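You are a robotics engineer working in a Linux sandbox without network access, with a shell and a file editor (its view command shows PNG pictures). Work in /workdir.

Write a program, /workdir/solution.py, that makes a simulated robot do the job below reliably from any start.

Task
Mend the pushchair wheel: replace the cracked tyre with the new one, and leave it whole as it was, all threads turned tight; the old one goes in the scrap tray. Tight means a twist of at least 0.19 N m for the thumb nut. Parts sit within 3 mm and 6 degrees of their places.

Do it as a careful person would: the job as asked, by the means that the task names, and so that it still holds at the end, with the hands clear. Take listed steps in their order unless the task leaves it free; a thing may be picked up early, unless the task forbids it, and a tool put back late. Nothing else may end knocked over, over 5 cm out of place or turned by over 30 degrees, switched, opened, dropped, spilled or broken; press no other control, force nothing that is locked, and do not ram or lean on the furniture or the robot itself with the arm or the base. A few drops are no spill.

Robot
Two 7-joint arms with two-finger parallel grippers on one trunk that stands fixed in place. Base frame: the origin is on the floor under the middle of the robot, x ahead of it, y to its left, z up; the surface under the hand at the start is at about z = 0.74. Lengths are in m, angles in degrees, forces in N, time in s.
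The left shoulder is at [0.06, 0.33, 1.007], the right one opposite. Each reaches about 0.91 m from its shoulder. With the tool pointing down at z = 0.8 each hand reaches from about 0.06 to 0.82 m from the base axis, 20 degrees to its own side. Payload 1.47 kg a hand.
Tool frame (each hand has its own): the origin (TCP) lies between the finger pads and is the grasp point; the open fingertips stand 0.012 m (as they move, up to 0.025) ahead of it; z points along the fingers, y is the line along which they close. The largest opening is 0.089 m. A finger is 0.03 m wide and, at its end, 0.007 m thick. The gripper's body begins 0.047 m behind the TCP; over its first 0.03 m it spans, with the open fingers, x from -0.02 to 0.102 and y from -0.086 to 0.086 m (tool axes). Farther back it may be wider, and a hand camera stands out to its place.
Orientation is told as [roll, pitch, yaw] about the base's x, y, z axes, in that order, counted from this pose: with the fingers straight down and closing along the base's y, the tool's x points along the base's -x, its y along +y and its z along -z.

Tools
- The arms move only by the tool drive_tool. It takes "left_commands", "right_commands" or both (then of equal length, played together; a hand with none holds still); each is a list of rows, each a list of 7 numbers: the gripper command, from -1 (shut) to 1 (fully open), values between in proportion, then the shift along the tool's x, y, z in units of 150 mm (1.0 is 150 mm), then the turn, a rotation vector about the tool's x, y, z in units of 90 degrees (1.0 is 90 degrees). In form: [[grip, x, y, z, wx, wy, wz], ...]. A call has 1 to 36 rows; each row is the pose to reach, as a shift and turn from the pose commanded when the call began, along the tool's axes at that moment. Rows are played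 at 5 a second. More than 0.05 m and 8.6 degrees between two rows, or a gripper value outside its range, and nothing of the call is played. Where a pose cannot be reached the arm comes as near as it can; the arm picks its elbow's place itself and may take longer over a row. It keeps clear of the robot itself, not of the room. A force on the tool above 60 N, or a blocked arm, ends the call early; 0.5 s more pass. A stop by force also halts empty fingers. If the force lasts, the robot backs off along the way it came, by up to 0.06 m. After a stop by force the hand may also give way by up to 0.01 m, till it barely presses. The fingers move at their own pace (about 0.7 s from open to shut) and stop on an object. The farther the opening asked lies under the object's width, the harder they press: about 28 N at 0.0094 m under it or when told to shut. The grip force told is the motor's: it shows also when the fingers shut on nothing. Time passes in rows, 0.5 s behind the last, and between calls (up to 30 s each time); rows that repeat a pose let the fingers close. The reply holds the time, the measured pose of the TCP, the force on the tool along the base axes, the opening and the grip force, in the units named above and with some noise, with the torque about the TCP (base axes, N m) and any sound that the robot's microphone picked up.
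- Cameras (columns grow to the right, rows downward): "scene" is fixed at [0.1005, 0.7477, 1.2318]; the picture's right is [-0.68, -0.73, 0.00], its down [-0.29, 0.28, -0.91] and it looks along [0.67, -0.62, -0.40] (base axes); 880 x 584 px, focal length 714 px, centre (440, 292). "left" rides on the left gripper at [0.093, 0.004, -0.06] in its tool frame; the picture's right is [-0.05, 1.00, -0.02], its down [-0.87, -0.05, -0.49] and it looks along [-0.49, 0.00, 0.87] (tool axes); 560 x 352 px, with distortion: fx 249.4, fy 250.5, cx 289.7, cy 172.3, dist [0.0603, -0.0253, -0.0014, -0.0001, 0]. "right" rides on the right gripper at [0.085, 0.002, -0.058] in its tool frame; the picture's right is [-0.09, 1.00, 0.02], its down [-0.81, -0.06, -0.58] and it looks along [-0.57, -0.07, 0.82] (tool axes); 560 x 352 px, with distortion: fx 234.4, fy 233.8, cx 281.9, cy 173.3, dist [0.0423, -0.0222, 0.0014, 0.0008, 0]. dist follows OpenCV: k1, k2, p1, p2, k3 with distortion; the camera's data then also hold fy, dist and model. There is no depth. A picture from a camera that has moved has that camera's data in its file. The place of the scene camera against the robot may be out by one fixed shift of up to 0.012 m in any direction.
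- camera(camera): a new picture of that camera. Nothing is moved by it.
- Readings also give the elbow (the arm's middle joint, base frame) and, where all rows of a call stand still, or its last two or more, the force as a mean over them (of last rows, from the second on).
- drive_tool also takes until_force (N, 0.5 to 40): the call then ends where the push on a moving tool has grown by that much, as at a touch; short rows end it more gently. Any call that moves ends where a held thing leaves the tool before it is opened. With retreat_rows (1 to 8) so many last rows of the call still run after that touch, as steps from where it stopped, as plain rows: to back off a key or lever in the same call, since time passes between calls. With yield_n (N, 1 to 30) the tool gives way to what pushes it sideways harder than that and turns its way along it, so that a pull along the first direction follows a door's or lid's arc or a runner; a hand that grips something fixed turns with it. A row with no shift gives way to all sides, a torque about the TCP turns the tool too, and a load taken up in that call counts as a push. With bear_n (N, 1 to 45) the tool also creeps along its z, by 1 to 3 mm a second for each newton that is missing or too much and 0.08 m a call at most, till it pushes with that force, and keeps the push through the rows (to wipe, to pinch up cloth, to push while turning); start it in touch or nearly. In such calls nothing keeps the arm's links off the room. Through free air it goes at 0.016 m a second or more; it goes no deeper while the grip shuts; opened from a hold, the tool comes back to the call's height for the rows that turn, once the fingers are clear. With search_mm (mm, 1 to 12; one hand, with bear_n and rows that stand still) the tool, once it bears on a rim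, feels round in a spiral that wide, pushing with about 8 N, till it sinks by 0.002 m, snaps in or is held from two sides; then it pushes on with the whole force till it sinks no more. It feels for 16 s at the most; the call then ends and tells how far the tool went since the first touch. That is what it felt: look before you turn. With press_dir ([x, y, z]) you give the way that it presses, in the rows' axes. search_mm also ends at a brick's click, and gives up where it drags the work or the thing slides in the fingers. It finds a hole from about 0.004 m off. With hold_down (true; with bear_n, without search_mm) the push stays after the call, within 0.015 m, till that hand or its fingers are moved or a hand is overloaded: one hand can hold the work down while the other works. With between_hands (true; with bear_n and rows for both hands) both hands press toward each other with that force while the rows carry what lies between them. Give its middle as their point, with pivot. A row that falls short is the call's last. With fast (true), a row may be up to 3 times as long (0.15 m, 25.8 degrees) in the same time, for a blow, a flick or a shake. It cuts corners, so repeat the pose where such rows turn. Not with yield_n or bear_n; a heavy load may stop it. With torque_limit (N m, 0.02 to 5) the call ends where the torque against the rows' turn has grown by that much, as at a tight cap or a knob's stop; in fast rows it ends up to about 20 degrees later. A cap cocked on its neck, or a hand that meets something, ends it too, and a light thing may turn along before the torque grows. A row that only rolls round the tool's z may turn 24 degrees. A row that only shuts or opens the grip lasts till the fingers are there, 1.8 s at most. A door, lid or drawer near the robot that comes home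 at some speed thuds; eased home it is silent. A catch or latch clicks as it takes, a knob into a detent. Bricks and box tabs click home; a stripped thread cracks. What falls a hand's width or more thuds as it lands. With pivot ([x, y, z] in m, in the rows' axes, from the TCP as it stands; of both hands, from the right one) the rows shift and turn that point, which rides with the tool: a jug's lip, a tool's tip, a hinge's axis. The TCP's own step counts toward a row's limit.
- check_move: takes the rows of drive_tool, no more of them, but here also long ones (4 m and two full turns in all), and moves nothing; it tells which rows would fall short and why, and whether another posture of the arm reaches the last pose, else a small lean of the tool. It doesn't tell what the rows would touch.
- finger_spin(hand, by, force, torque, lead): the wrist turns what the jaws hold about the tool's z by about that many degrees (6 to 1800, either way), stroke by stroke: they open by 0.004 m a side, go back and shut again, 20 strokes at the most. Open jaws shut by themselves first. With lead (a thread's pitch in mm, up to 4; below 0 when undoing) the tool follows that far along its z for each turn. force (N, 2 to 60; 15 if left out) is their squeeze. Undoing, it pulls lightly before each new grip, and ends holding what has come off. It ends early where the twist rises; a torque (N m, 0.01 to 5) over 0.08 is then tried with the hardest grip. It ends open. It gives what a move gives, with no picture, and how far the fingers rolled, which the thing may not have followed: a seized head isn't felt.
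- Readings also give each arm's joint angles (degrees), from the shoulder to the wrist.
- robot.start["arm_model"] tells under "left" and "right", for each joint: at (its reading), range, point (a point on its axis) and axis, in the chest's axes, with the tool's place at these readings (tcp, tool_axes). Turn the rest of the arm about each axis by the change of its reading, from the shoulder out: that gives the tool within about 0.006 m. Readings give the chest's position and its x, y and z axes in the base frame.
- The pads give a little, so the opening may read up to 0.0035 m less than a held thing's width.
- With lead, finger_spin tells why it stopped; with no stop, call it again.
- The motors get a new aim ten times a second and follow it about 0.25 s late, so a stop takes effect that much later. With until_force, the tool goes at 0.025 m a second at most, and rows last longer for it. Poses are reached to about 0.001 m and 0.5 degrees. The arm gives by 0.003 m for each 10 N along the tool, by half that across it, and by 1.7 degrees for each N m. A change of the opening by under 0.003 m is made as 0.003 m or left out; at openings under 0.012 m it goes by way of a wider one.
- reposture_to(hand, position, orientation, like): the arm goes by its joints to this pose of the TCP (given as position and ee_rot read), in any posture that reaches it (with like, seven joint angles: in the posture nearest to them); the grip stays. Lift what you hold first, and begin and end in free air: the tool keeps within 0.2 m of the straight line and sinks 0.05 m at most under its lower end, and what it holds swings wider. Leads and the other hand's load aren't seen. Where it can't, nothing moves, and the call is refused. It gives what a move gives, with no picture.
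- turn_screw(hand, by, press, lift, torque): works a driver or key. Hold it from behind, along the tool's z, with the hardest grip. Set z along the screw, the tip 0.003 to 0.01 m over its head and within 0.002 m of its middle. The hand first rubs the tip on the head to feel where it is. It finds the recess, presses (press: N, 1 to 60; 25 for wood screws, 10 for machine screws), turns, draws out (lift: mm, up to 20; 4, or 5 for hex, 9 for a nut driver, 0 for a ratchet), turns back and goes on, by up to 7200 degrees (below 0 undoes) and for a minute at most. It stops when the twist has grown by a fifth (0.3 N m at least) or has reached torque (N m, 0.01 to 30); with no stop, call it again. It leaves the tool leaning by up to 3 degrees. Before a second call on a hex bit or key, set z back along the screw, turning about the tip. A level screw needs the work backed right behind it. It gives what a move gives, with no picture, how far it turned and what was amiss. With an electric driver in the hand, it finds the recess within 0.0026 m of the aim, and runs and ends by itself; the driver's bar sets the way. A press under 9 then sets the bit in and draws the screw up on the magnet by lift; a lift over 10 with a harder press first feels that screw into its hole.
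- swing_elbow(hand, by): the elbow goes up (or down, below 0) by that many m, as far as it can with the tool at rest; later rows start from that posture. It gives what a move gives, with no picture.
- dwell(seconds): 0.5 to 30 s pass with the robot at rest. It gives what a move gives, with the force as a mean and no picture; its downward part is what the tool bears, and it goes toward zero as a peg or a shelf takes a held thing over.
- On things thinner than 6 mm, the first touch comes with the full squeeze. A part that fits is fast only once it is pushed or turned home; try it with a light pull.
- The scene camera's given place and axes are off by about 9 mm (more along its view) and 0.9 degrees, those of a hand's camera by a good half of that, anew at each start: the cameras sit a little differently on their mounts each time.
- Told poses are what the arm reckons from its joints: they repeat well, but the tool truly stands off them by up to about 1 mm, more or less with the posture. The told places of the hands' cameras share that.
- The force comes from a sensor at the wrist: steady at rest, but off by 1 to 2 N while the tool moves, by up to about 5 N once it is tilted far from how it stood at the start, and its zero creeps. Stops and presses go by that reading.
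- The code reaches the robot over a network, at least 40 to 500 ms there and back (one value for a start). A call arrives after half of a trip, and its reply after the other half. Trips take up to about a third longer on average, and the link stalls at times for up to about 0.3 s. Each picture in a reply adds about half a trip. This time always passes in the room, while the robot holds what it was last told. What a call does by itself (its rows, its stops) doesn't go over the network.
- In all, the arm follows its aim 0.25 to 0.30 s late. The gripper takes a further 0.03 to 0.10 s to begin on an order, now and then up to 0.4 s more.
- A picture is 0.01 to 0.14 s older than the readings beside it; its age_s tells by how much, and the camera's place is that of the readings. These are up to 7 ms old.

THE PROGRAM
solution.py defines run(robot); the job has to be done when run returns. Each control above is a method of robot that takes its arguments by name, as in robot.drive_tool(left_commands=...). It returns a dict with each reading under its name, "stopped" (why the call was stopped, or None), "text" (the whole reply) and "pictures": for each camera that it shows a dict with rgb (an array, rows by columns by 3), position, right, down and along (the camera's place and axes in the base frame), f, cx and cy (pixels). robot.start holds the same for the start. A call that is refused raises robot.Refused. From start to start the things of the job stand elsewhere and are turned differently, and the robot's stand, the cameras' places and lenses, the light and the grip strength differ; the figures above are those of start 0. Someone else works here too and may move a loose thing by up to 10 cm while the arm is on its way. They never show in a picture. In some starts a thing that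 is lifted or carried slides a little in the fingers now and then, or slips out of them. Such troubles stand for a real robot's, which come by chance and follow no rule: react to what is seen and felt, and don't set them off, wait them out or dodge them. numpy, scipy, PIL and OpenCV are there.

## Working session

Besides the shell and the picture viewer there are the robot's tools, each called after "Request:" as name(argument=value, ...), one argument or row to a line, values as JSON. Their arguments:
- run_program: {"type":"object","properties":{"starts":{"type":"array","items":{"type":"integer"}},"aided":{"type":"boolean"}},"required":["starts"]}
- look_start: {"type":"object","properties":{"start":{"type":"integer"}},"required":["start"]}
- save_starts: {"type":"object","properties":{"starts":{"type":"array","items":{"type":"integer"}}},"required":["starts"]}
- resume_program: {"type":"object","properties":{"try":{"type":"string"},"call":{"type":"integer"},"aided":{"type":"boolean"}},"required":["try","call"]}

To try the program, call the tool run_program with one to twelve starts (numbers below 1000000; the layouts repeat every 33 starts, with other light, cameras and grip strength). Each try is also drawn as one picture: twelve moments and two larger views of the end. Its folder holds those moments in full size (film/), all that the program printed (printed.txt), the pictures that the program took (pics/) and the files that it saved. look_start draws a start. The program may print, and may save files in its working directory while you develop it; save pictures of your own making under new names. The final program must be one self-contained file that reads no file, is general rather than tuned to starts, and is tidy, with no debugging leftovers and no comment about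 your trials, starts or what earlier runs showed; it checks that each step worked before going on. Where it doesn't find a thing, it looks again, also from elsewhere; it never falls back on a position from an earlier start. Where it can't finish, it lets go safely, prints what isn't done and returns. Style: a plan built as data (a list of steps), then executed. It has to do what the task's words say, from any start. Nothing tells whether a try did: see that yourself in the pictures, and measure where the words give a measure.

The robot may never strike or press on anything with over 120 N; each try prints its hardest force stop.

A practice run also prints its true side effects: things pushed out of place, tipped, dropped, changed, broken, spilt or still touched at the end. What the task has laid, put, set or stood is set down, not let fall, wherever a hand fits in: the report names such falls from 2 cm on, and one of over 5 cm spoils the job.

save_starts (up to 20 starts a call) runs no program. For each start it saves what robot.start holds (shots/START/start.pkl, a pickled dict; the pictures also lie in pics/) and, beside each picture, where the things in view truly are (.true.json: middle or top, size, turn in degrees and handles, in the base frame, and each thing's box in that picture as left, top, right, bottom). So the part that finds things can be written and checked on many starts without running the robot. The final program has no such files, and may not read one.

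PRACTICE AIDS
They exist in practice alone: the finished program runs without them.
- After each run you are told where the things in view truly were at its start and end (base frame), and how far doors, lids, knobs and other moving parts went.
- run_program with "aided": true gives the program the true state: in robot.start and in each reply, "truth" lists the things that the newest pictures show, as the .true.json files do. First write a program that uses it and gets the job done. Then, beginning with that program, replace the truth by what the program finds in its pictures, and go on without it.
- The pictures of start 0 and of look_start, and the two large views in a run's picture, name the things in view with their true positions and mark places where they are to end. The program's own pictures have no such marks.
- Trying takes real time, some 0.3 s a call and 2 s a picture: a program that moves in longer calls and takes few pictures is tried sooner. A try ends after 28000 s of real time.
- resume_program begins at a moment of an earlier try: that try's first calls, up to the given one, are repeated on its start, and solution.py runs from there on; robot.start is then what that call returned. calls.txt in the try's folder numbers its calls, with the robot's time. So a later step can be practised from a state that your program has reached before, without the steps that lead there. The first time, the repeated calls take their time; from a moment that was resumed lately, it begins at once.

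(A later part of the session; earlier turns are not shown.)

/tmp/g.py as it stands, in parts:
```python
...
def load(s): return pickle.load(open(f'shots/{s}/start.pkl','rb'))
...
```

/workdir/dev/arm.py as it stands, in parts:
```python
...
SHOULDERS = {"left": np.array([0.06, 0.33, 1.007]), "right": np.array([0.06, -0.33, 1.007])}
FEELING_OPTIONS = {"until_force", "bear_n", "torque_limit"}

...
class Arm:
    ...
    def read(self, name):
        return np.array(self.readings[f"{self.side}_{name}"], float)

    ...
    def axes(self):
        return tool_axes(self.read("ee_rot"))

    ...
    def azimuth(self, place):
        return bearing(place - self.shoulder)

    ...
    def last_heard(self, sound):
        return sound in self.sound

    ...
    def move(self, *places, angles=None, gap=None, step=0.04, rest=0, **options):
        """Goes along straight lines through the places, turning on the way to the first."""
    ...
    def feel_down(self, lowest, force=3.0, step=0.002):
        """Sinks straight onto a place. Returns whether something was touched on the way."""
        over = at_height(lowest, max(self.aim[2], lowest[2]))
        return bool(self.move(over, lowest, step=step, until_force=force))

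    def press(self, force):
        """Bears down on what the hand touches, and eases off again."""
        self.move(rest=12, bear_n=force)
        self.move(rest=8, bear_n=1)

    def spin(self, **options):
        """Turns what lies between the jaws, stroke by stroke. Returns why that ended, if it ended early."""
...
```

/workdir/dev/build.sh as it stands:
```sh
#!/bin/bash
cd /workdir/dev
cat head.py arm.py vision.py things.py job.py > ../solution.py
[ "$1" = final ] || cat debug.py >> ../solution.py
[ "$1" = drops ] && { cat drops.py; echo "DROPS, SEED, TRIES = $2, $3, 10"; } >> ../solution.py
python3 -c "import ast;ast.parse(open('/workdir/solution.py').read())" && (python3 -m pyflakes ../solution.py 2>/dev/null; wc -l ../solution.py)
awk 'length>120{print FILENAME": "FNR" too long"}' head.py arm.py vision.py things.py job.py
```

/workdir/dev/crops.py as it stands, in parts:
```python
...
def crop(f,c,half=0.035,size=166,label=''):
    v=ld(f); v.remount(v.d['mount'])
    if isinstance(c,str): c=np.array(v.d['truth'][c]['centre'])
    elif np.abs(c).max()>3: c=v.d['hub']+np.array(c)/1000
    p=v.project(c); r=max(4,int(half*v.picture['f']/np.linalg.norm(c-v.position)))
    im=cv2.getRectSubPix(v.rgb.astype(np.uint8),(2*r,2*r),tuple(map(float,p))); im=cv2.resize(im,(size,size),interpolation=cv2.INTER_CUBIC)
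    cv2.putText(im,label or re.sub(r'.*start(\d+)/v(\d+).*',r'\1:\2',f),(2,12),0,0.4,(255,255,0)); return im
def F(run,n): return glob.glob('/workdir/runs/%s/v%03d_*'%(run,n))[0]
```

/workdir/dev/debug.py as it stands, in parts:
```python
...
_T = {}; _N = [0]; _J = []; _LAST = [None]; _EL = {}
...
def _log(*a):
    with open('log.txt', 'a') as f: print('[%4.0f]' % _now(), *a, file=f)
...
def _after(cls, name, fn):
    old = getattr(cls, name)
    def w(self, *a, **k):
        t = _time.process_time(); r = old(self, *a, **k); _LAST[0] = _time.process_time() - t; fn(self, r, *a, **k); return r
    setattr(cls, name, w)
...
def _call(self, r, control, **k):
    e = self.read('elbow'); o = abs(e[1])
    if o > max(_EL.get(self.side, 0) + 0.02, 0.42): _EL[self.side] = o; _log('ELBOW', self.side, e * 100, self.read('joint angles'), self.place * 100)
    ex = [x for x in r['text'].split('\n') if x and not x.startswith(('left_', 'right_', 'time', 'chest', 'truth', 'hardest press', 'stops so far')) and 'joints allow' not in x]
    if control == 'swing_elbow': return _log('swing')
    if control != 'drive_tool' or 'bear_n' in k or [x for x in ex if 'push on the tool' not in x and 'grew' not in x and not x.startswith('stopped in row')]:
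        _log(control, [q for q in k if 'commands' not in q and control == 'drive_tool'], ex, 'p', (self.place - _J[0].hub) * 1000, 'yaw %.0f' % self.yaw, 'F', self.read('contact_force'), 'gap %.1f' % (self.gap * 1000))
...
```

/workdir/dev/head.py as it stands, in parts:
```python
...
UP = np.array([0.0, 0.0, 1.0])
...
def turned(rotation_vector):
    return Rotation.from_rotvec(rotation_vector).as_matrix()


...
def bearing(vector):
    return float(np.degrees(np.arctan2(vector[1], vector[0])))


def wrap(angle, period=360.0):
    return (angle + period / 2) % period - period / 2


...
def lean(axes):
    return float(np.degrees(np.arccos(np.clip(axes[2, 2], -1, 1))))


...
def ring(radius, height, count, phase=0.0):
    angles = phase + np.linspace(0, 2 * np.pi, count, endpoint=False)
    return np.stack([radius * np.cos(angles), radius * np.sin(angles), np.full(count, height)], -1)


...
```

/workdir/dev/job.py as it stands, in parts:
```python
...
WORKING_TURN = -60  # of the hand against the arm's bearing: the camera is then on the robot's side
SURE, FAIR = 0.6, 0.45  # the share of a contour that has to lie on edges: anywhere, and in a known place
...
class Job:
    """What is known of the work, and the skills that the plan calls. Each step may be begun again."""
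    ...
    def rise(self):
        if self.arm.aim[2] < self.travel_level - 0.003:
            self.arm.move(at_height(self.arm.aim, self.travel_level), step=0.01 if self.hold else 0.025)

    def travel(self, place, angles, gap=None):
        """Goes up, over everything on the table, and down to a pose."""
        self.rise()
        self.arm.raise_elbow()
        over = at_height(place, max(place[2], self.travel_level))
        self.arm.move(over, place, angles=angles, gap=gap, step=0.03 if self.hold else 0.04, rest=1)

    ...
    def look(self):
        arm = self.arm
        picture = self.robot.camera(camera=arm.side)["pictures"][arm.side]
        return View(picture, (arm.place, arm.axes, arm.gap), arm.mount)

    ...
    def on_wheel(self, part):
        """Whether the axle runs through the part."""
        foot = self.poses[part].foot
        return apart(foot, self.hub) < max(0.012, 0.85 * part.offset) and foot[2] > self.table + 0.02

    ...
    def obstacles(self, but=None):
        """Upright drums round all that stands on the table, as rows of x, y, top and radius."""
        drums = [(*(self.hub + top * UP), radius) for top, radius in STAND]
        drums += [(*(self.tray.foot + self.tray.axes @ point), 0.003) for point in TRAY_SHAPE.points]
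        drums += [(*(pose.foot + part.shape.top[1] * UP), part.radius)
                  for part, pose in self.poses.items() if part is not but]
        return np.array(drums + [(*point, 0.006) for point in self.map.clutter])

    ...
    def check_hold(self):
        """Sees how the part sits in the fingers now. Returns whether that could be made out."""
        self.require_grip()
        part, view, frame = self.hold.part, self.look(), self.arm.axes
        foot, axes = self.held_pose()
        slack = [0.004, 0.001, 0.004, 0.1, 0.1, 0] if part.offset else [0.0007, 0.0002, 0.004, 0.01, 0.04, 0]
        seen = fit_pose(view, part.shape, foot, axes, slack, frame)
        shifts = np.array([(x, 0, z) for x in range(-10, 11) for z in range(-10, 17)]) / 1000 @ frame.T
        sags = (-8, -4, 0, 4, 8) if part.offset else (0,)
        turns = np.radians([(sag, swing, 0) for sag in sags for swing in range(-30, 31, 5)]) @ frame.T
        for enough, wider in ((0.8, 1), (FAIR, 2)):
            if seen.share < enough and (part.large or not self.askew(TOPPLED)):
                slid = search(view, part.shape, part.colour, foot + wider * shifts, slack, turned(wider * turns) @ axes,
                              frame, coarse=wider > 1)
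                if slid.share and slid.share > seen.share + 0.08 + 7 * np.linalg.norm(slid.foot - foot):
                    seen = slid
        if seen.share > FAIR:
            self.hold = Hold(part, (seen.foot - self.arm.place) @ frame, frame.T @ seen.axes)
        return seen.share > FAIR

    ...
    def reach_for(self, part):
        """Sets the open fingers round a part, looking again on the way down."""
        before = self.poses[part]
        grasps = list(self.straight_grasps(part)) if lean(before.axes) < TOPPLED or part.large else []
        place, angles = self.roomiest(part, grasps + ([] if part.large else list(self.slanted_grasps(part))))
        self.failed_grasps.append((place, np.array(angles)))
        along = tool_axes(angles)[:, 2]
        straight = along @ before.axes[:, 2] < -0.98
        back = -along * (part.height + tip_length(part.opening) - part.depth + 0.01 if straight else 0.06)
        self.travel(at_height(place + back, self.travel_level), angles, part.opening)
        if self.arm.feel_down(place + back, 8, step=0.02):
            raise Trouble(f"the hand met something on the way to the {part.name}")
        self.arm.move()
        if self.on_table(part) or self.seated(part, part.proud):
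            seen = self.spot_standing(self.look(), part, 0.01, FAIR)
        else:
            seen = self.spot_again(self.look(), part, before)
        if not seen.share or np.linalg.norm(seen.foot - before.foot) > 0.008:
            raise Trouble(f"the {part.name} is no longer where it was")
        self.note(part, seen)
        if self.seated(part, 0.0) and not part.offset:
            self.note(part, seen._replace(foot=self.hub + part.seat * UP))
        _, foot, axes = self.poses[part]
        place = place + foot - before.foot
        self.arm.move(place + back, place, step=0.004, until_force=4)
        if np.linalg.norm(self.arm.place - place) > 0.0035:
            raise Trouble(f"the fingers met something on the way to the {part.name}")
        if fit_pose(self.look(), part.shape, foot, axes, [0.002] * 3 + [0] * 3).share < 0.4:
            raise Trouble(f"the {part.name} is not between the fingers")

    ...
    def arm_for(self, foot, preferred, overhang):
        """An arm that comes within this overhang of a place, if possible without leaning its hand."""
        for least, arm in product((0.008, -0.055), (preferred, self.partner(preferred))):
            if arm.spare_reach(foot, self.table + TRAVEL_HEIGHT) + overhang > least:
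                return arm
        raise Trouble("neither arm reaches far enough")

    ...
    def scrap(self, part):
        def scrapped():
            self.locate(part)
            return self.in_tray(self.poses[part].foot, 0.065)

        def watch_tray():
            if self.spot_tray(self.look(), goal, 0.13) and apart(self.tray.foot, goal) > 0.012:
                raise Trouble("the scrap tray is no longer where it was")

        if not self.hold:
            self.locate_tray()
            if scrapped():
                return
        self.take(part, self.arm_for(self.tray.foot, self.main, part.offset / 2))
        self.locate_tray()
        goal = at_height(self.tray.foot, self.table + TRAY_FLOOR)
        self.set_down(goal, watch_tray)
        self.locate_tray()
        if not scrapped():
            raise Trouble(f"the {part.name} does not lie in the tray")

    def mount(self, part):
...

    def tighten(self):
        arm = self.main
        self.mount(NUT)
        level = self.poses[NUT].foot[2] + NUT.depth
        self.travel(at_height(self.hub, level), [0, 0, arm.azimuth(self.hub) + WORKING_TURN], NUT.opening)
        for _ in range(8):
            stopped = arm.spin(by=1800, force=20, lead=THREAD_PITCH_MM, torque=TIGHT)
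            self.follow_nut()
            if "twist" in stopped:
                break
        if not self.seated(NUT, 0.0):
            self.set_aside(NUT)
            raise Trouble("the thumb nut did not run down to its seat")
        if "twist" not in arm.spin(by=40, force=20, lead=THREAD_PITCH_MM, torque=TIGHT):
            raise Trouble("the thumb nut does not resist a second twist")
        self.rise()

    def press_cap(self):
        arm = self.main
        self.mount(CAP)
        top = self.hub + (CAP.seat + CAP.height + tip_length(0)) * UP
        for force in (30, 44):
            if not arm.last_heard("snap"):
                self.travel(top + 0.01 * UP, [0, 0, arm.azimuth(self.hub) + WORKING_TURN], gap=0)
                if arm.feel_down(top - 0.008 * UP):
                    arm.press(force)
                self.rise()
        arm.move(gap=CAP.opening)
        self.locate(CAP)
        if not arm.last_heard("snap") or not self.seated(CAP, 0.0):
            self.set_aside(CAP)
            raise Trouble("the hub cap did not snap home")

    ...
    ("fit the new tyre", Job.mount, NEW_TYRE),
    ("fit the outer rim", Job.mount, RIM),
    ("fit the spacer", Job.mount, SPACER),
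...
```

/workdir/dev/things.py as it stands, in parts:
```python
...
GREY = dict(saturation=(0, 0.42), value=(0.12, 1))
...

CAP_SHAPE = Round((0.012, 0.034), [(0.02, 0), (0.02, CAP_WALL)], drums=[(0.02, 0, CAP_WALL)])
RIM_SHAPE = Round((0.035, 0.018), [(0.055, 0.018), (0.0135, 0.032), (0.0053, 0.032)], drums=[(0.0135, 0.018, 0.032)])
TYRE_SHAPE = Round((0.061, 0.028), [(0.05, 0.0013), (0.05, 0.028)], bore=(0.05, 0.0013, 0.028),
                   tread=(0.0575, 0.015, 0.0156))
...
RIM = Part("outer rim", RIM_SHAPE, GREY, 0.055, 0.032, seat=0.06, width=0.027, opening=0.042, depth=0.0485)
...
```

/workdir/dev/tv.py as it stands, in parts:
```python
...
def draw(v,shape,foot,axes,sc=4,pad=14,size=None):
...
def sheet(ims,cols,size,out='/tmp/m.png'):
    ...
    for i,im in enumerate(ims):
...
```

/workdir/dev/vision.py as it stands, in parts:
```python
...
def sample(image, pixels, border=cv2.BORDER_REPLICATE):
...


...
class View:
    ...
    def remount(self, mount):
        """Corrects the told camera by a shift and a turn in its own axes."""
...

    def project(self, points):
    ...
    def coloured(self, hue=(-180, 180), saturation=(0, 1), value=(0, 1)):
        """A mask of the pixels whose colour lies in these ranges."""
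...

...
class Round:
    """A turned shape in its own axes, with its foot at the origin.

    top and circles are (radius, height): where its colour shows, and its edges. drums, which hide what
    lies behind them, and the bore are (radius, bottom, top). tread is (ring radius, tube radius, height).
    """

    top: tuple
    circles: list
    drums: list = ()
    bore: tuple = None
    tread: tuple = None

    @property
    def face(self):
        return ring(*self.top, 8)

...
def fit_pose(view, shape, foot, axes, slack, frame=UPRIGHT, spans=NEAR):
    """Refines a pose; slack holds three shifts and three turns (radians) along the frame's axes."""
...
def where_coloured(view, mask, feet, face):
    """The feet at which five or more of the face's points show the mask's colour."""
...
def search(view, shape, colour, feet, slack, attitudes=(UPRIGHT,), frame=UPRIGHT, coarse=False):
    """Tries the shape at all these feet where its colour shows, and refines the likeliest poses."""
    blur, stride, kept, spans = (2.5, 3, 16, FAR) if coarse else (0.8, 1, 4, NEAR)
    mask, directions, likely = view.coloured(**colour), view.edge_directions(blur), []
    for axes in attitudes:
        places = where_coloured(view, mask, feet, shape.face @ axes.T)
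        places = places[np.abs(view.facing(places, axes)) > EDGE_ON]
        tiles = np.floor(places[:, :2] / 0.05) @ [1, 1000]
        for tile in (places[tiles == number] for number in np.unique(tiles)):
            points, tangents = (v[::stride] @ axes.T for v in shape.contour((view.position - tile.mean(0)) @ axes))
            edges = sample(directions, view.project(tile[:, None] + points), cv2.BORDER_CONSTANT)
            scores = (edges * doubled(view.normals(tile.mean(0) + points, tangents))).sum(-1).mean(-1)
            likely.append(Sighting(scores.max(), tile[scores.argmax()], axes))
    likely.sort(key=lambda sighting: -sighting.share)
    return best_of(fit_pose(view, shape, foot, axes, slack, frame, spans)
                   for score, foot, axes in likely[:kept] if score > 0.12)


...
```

```bash
cd /workdir/dev; for d in ../runs/022_*; do echo "-- $d"; grep -h "hold " $d/log.txt | sed 's/.*hold //' | awk '{for(i=1;i<=NF;i++) if($i=="True"||$i=="False"){printf "%s:%s ", $(i-1), $(i+1)}}' | sed 's/\/[0-9.]*//g'; echo; grep -h between $d/log.txt | sed 's/.*between //' | tr '\n' ';'; echo; grep -h "False" $d/log.txt | grep -v "feel False" | cut -c1-150; done
```

```text
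-- ../runs/022_start15
cap:0.83 cap:0.88 cap:0.86 nut:0.94 nut:0.97 nut:0.99 spacer:0.93 spacer:0.97 spacer:0.91 rim:0.88 rim:0.86 rim:0.87 tyre:0.46 tyre:0.79 tyre:0.88 tyre:0.55 tyre:0.77 tyre:0.64 rim:0.80 rim:0.90 rim:0.88 spacer:0.92 spacer:0.91 spacer:0.92 nut:0.93 nut:0.89 nut:0.94 cap:0.88 cap:0.88 cap:0.80 
hub cap 0.79;thumb nut 0.79;spacer 0.81;outer rim 0.67;cracked tyre 0.69;new tyre 0.64;outer rim 0.87;spacer 0.98;thumb nut 0.98;hub cap 0.91;
[ 521] v046 tray False
-- ../runs/022_start23
cap:0.98 cap:0.87 cap:0.98 nut:1.00 nut:0.99 nut:0.97 spacer:0.99 spacer:0.99 spacer:0.96 rim:0.85 rim:0.86 rim:0.86 tyre:0.46 tyre:0.54 tyre:0.50 tyre:0.37 tyre:0.69 tyre:0.69 rim:0.85 rim:0.86 rim:0.89 spacer:1.00 spacer:0.94 spacer:0.97 nut:0.99 nut:0.99 nut:0.97 cap:0.93 cap:0.50 cap:0.50 
hub cap 0.95;thumb nut 0.88;spacer 0.88;outer rim 0.72;cracked tyre 0.51;new tyre 0.62;outer rim 0.85;spacer 0.97;thumb nut 0.98;hub cap 0.99;
[ 463] v046 tray False
-- ../runs/022_start29
cap:0.87 cap:0.97 cap:0.95 nut:0.99 nut:1.00 nut:1.00 spacer:0.96 spacer:0.97 spacer:0.99 rim:0.81 rim:0.83 rim:0.85 tyre:0.84 tyre:0.83 tyre:0.84 tyre:0.80 tyre:0.79 tyre:0.80 rim:0.81 rim:0.83 rim:0.88 spacer:1.00 spacer:0.95 spacer:0.99 nut:1.00 nut:0.99 nut:0.99 cap:0.97 cap:0.90 cap:0.84 
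hub cap 0.93;thumb nut 0.88;spacer 0.81;outer rim 0.59;cracked tyre 0.75;new tyre 0.63;outer rim 0.84;spacer 0.99;thumb nut 1.00;hub cap 0.96;
[ 514] v047 tray False
-- ../runs/022_start3
cap:0.92 cap:0.95 cap:0.93 nut:0.96 nut:0.96 nut:1.00 spacer:1.00 spacer:1.00 spacer:1.00 rim:0.82 rim:0.86 rim:0.84 tyre:0.77 tyre:0.79 tyre:0.85 tyre:0.30 tyre:0.67 tyre:0.66 rim:0.83 rim:0.84 rim:0.85 spacer:1.00 spacer:0.99 spacer:0.97 nut:0.97 nut:1.00 nut:1.00 cap:0.96 cap:0.90 cap:0.93 
hub cap 0.89;thumb nut 0.89;spacer 0.84;spacer 0.83;outer rim 0.65;cracked tyre 0.62;new tyre 0.66;outer rim 0.82;spacer 0.98;thumb nut 0.98;hub cap 0.99;
[ 612] v054 tray False
-- ../runs/022_start30
cap:0.55 cap:0.78 cap:0.77 nut:0.94 nut:0.99 nut:0.95 spacer:0.94 spacer:0.94 spacer:0.93 rim:0.88 rim:0.90 rim:0.91 tyre:0.80 tyre:0.84 tyre:0.82 tyre:0.78 tyre:0.74 tyre:0.79 tyre:0.77 rim:0.86 rim:0.88 rim:0.87 spacer:0.90 spacer:0.98 spacer:0.96 nut:0.99 nut:0.93 nut:0.94 cap:0.71 cap:0.65 cap:0.86 
hub cap 0.88;thumb nut 0.84;spacer 0.82;outer rim 0.73;cracked tyre 0.69;new tyre 0.69;outer rim 0.85;spacer 0.97;thumb nut 0.98;hub cap 0.96;
-- ../runs/022_start31
cap:0.92 cap:0.86 cap:0.89 nut:0.97 nut:0.97 nut:0.99 spacer:0.93 spacer:0.93 spacer:0.91 rim:0.70 rim:0.68 rim:0.75 tyre:0.79 tyre:0.87 tyre:0.87 tyre:0.27 tyre:0.69 tyre:0.68 rim:0.72 rim:0.74 rim:0.71 spacer:0.95 spacer:0.93 spacer:0.96 nut:0.99 nut:0.98 nut:0.99 cap:0.83 cap:0.88 cap:0.88 
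hub cap 0.93;thumb nut 0.84;spacer 0.83;outer rim 0.53;cracked tyre 0.53;new tyre 0.69;outer rim 0.78;spacer 0.99;thumb nut 0.97;hub cap 0.92;
[ 507] v047 tray False
[ 572] v059 spot_standing outer rim False 0.00 true [102.5 329.7  16.5] tilt 0 
-- ../runs/022_start32
cap:0.89 cap:0.95 cap:0.89 nut:1.00 nut:1.00 nut:1.00 spacer:0.91 spacer:0.84 spacer:0.95 rim:0.78 rim:0.81 rim:0.81 tyre:0.80 tyre:0.76 tyre:0.79 tyre:0.70 tyre:0.77 tyre:0.79 tyre:0.43 tyre:0.71 tyre:0.69 rim:0.83 rim:0.76 rim:0.72 spacer:0.96 spacer:0.93 spacer:0.93 nut:0.99 nut:0.99 nut:1.00 cap:0.85 cap:0.85 cap:0.92 
hub cap 0.80;thumb nut 0.89;spacer 0.81;outer rim 0.58;cracked tyre 0.65;cracked tyre 0.71;new tyre 0.74;outer rim 0.85;spacer 0.97;thumb nut 0.99;thumb nut 0.98;hub cap 0.86;
[ 630] v059 tray False
-- ../runs/022_start9
cap:0.72 cap:0.65 cap:0.74 nut:0.97 nut:0.96 nut:0.97 spacer:0.92 rim:0.78 rim:0.83 rim:0.88 tyre:0.29 tyre:0.79 tyre:0.76 tyre:0.35 tyre:0.78 tyre:0.80 tyre:0.32 tyre:0.72 tyre:0.37 rim:0.34 rim:0.73 rim:0.73 spacer:0.93 spacer:0.95 spacer:0.93 nut:0.99 nut:0.99 nut:1.00 cap:0.70 cap:0.77 cap:0.76 
hub cap 0.85;thumb nut 0.81;spacer 0.79;outer rim 0.47;cracked tyre 0.65;cracked tyre 0.76;new tyre 0.57;outer rim 0.69;spacer 0.95;thumb nut 0.98;hub cap 0.90;
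[ 556] v058 tray False
```

```bash
cd /workdir/dev; cat > /tmp/poly.py <<'E'
import pickle,glob,numpy as np
out={}
for f in sorted(glob.glob('/workdir/runs/02[2]_*/v*_check_hold.pkl')+glob.glob('/workdir/runs/019_*/v*_check_hold.pkl')):
    d=pickle.load(open(f,'rb'))
    n=d['hold'][0]; tn={'spacer':'axle spacer'}.get(n,n)
    if 'tyre' in n or tn not in d['now']: continue
    y=d['axes'][:,1]; a=np.degrees(np.arctan2(y[1],y[0]))
    out.setdefault(n,{})[(f.split('/')[3],round(d['gap']*2000))]=((a-d['truth'][tn]['yaw'])%360,d['gap']*1000)
for n,v in out.items():
    v=np.array(list(v.values()))
    best=max(range(6,33,2),key=lambda k:abs(np.sum((v[:,1]-v[:,1].mean())*np.exp(1j*k*np.radians(v[:,0])))))
    print(n,best,' '.join('%.0f:%.1f'%(a,g) for a,g in sorted(zip(v[:,0]%(360/best),v[:,1]))))
E
python3 /tmp/poly.py; cat crops.py; grep "hold hub cap" ../runs/022_start23/log.txt | cut -c1-200; grep "between outer" ../runs/022_start9/log.txt
```

```text
hub cap 12 6:39.6 7:39.7 7:39.6 7:39.6 7:39.6 10:39.2 13:39.1 13:39.3 14:39.2 15:39.3 15:39.3 16:38.7 16:38.8 16:39.0 16:39.2 17:38.9 19:39.2 29:40.1
thumb nut 6 0:28.7 11:30.0 19:30.0 22:29.4 27:29.1 28:29.1 30:28.8 31:28.8 33:28.4 43:29.3 52:28.1 53:27.6 53:27.6 53:27.5 53:27.7 53:27.5 53:27.7 53:27.5 57:28.4 58:28.4 58:28.8
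spacer 8 1:22.0 1:21.9 2:21.9 5:22.0 6:22.0 6:22.1 7:21.6 8:21.6 10:21.6 11:21.6 12:21.7 13:21.1 14:21.1 15:21.1 16:21.1 16:21.3 17:20.9 17:21.2 19:20.8 23:20.3 35:21.5
outer rim 18 0:27.5 1:27.5 1:27.6 2:27.1 4:27.2 5:27.1 5:27.1 6:26.9 7:26.8 8:26.4 9:26.4 10:26.5 10:25.9 13:26.1 15:28.0 15:27.6 18:27.6 18:27.9 18:27.5 19:28.1 19:27.6 20:28.1
import sys; sys.path.insert(0,'/workdir/dev'); from tv import *
import re
def crop(f,c,half=0.035,size=166,label=''):
    v=ld(f); v.remount(v.d['mount'])
    if isinstance(c,str): c=np.array(v.d['truth'][c]['centre'])
    elif np.abs(c).max()>3: c=v.d['hub']+np.array(c)/1000
    p=v.project(c); r=max(4,int(half*v.picture['f']/np.linalg.norm(c-v.position)))
    im=cv2.getRectSubPix(v.rgb.astype(np.uint8),(2*r,2*r),tuple(map(float,p))); im=cv2.resize(im,(size,size),interpolation=cv2.INTER_CUBIC)
    cv2.putText(im,label or re.sub(r'.*start(\d+)/v(\d+).*',r'\1:\2',f),(2,12),0,0.4,(255,255,0)); return im
def F(run,n): return glob.glob('/workdir/runs/%s/v%03d_*'%(run,n))[0]
[  69] v010 hold hub cap True 0.98/0.98 [ 0.7  0.1 27.8] lean [ 0.4 -0.1] gap 39.2 err [-0.3  1.2 -0.3] tilt 0 yaw -82.0
[  72] v011 hold hub cap True 0.87/0.87 [-0.1  0.1 25.8] lean [0.3 0.5] gap 39.2 err [-0.1  0.4 -1.5] tilt 0 yaw -43.0
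[  81] v012 hold hub cap True 0.98/0.98 [-0.4  0.2 25.8] lean [0.6 0.7] gap 39.2 err [ 0.7  0.6 -0.7] tilt 1 yaw -43.0
[ 844] v084 hold hub cap True 0.93/0.93 [ 0.8  0.2 26.9] lean [ 0.3 -0.2] gap 39.2 err [-0.1  0.8 -0.8] tilt 0 yaw -42.0
[ 846] v085 hold hub cap True 0.50/0.50 [ 0.3  0.1 28.2] lean [0.2 0.4] gap 39.2 err [ 0.2  0.2 -6. ] tilt 0 yaw -81.0
[ 851] v086 hold hub cap True 0.50/0.50 [ 0.3  0.1 28.4] lean [ 0.2 -0.8] gap 39.2 err [-0.3 -0.2 -6.6] tilt 1 yaw -81.0
[ 408] v032 between outer rim 0.47
[ 653] v071 between outer rim 0.69
```

```bash
cd /workdir/dev; cat >> /tmp/poly.py <<'E'
v=np.array(list(out['outer rim'].values()))
print(' '.join('%.0f:%.1f'%(a,g) for a,g in sorted(zip(v[:,0]%180,v[:,1]))))
E
python3 /tmp/poly.py | tail -1; cat tv.py; cat > /tmp/c.py <<'E'
import sys; sys.path.insert(0,'/workdir/dev')
from crops import *
ims=[crop(F('022_start23',84),'hub cap',0.05,330),crop(F('022_start23',85),'hub cap',0.05,330),crop(F('022_start9',32),'outer rim',0.08,330)]
cv2.imwrite('/tmp/m.png',np.hstack(ims)[...,::-1])
E
python3 /tmp/c.py
```

```text
95:28.0 95:27.6 98:27.6 98:27.5 99:27.6 100:27.5 101:27.6 102:27.1 104:27.2 105:27.1 105:27.1 106:26.9 107:26.8 108:26.4 109:26.4 110:26.5 110:25.9 113:26.1 138:27.9 139:28.1 140:28.1 141:27.5
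import pickle,glob,json,sys
from PIL import Image
for f in ('head.py','arm.py','vision.py','things.py'): exec(open('/workdir/dev/'+f).read())
np.set_printoptions(suppress=True,precision=2,linewidth=170)
def ld(f,mount=np.zeros(6)):
    d=pickle.load(open(f,'rb')); v=View(d['pic'],(d['place'],d['axes'],d['gap']) if d['cam']!='scene' else None,mount); v.d=d; return v
def draw(v,shape,foot,axes,sc=4,pad=14,size=None):
    p,_=shape.contour((v.position-foot)@axes); P=foot+p@axes.T; s=v.shows(P); px=v.project(P)
    H,W=v.rgb.shape[:2]
    lo=np.clip(px.min(0)-pad,0,[W-9,H-9]).astype(int); hi=np.clip(px.max(0)+pad,lo+8,[W,H]).astype(int)
    if size: sc=size/max(hi-lo)
    im=cv2.resize(v.rgb[lo[1]:hi[1],lo[0]:hi[0]],None,fx=sc,fy=sc,interpolation=cv2.INTER_CUBIC)
    im=np.clip(im*min(2.5,230/np.percentile(im,99)),0,255).astype(np.uint8)
    for q,k in zip(px,s):
        q=(q-lo+0.5)*sc-0.5; cv2.circle(im,(int(round(q[0])),int(round(q[1]))),1,(0,255,0) if k else (0,0,255),-1)
    return im
def sheet(ims,cols,size,out='/tmp/m.png'):
    W=np.zeros((size*((len(ims)+cols-1)//cols),size*cols,3),np.uint8)
    for i,im in enumerate(ims):
        im=im[:size,:size]; W[size*(i//cols):size*(i//cols)+im.shape[0],size*(i%cols):size*(i%cols)+im.shape[1]]=im
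    Image.fromarray(W).save(out)
```

View /tmp/m.png

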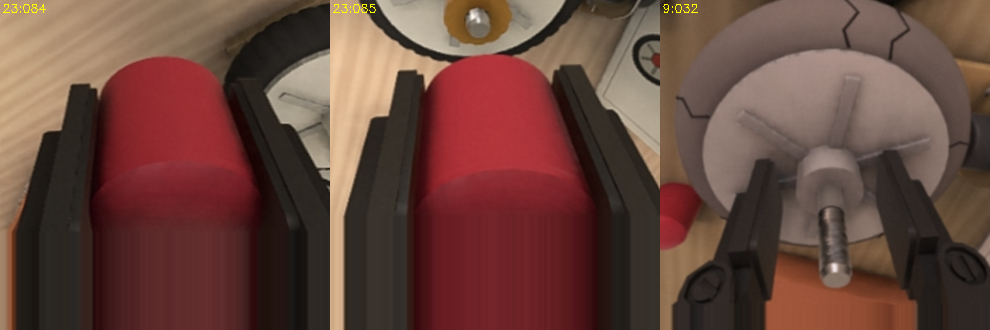

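```bash
cd /workdir/dev; cat ed.py; cat > /tmp/e.py <<'E'
import sys; sys.path.insert(0,'/workdir/dev')
def sub(f,a,b):
    s=open(f).read(); assert s.count(a)==1,(f,a,s.count(a)); open(f,'w').write(s.replace(a,b))
sub('vision.py','''    top and circles are (radius, height): where its colour shows, and its edges. drums, which hide what''','''    core and circles are (radius, height): where its colour shows, and its edges. drums, which hide what''')
sub('vision.py','    top: tuple\n','    core: tuple\n')
sub('vision.py','ring(*self.top, 8)','ring(*self.core, 8)')
sub('things.py','CAP_SHAPE = Round((0.012, 0.034)','CAP_SHAPE = Round((0.012, 0.016)')
sub('job.py','part.shape.top[1] * UP','max(part.shape.circles)[1] * UP')
sub('job.py','''        if fit_pose(self.look(), part.shape, foot, axes, [0.002] * 3 + [0] * 3).share < 0.4:
''','''        if not self.on_wheel(part) and fit_pose(self.look(), part.shape, foot, axes, [0.002] * 3 + [0] * 3).share < 0.4:
''')
sub('job.py','''        for force in (30, 44):
            if not arm.last_heard("snap"):
                self.travel(top + 0.01 * UP, [0, 0, arm.azimuth(self.hub) + WORKING_TURN], gap=0)
                if arm.feel_down(top - 0.008 * UP):
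                    arm.press(force)
                self.rise()
''','''        for force, step in ((28, 0.001), (40, 0.002)):
            if not arm.last_heard("snap"):
                self.travel(top + 0.01 * UP, [0, 0, arm.azimuth(self.hub) + WORKING_TURN], gap=0)
                arm.feel_down(top - 0.02 * UP, force, step)
                self.rise()
''')
sub('arm.py','''    def press(self, force):
        """Bears down on what the hand touches, and eases off again."""
        self.move(rest=12, bear_n=force)
        self.move(rest=8, bear_n=1)

''','')
sub('job.py','''    def tighten(self):
''','''    def align_rim(self):
        """Fits the outer rim, and turns it in its seat if its spokes do not stand as they did."""
        self.mount(RIM)
        error = wrap(bearing(self.poses[RIM].axes[:, 0]), 60)
        if abs(error) > 3:
            self.reach_for(RIM)
            self.arm.move(gap=0)
            self.arm.move(angles=self.arm.aim_angles - [0, 0, error], rest=1)
            self.arm.move(gap=RIM.opening)
            self.mount(RIM)

    def tighten(self):
''')
sub('job.py','("fit the outer rim", Job.mount, RIM)','("fit the outer rim, turned as it was", Job.align_rim)')
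sub('job.py','self.arm_for(self.tray.foot, self.main, part.offset / 2)','self.arm_for(self.tray.foot, self.main, part.offset / 2)')
sub('arm.py','{"until_force", "bear_n", "torque_limit"}','{"until_force", "bear_n"}')
open('debug.py','a').write('''_after(Job, 'note_spokes', lambda s, r, v: _log('spokes %.1f' % bearing(s.poses[RIM].axes[:, 0]), _T.get('outer rim', {}).get('yaw')))
''')
sub('debug.py',"'hardest press', ","")
sub('debug.py',"'grew' not in x and","'grew' not in x and 'hardest' not in x and")
E
python3 /tmp/e.py && ./build.sh; grep -h "v0[0-9]* hold \(new\|cracked\)" ../runs/022_*/log.txt | sed 's/  */ /g' | awk '{print}' | cut -c8-140 | awk '{split($6,a,"/"); if (a[2]<0.62) print}'
```

```text
def sub(f, old, new):
    s=open(f).read(); assert s.count(old)==1,(f,old,s.count(old)); open(f,'w').write(s.replace(old,new))
def between(f, a, b, new):
    s=open(f).read(); i=s.index(a); j=s.index(b,i); open(f,'w').write(s[:i]+new+s[j:])
1459 ../solution.py
v042 hold cracked tyre True 0.46/0.50 [-0.5 57.9 47.7] lean [0.1 0.7] gap 20.3 err [-1.2 0.4 -4.2] tilt 4 yaw -83.0
v044 hold cracked tyre True 0.54/0.54 [ 0.2 57.1 46.3] lean [-0.5 1.9] gap 20.3 err [-1.9 1.2 -3.1] tilt 5 yaw -123.0
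v047 hold cracked tyre True 0.50/0.51 [-0.2 56.6 46.6] lean [-0.4 1.6] gap 20.3 err [-1.9 0.7 -3.6] tilt 6 yaw -123.0
```

```bash
cd /workdir/dev; cat > /tmp/c.py <<'E'
import sys; sys.path.insert(0,'/workdir/dev')
from crops import *
ims=[]
for n in (42,44):
    v=ld(F('022_start23',n)); v.remount(v.d['mount']); d=v.d
    foot=d['place']+d['axes']@d['hold'][1]; axes=d['axes']@d['hold'][2]
    m=v.coloured(**GREY); print(sample(m,v.project(foot+TYRE_SHAPE.face@axes.T),cv2.BORDER_CONSTANT))
    ims.append(draw(v,TYRE_SHAPE,foot,axes,size=480))
    frame=d['axes']
    for sag in (-8,-4,0,4,8):
        R=turned(np.radians([sag,0,0])@frame.T); pad=d['place']+frame@[0,0,0.02]
        s=fit_pose(v,TYRE_SHAPE,pad+R@(foot-pad),R@axes,[0.004,0.001,0.004,0.1,0.1,0],frame); print(sag,s.share,lean(s.axes))
sheet(ims,2,480)
E
python3 /tmp/c.py
```

```text
[0. 0. 0. 1. 1. 1. 0. 0.]
-8 0.5333333333333333 7.1610904029770595
-4 0.6666666666666666 3.7172053215481093
0 0.4583333333333333 0.5905169522031396
4 0.2814814814814815 4.243559831286512
8 0.1282051282051282 8.568083556145082
[1.   0.   0.   1.   1.   1.   0.   0.66]
-8 0.39080459770114945 8.849749309352502
-4 0.7142857142857143 4.223828443226457
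0 0.5371900826446281 1.340411319862452
4 0.3897058823529412 3.7831123340081314
8 0.3129251700680272 6.752573004816885
```

View /tmp/m.png

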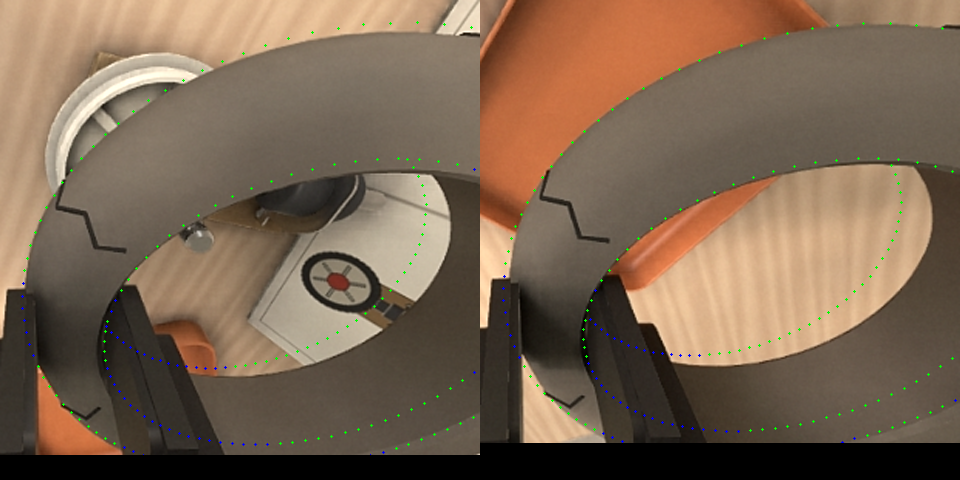

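```bash
cd /workdir/dev; cat > /tmp/e.py <<'E'
import sys; sys.path.insert(0,'/workdir/dev')
from ed import *
sub('vision.py','''        places = where_coloured(view, mask, feet, shape.face @ axes.T)
''','''        places = where_coloured(view, mask, feet, shape.face @ axes.T) if colour else feet
''')
sub('job.py','''        for enough, wider in ((0.8, 1), (FAIR, 2)):
''','''        colour = {} if part.offset else part.colour  # too much of a tyre is outside the picture to go by that
        for enough, wider in ((0.8, 1), (FAIR, 2)):
''')
sub('job.py','''search(view, part.shape, part.colour, foot + wider * shifts, slack, turned(wider * turns) @ axes,
''','''search(view, part.shape, colour, foot + wider * shifts, slack, turned(wider * turns) @ axes,
''')
E
python3 /tmp/e.py && ./build.sh
```

```text
1460 ../solution.py
```

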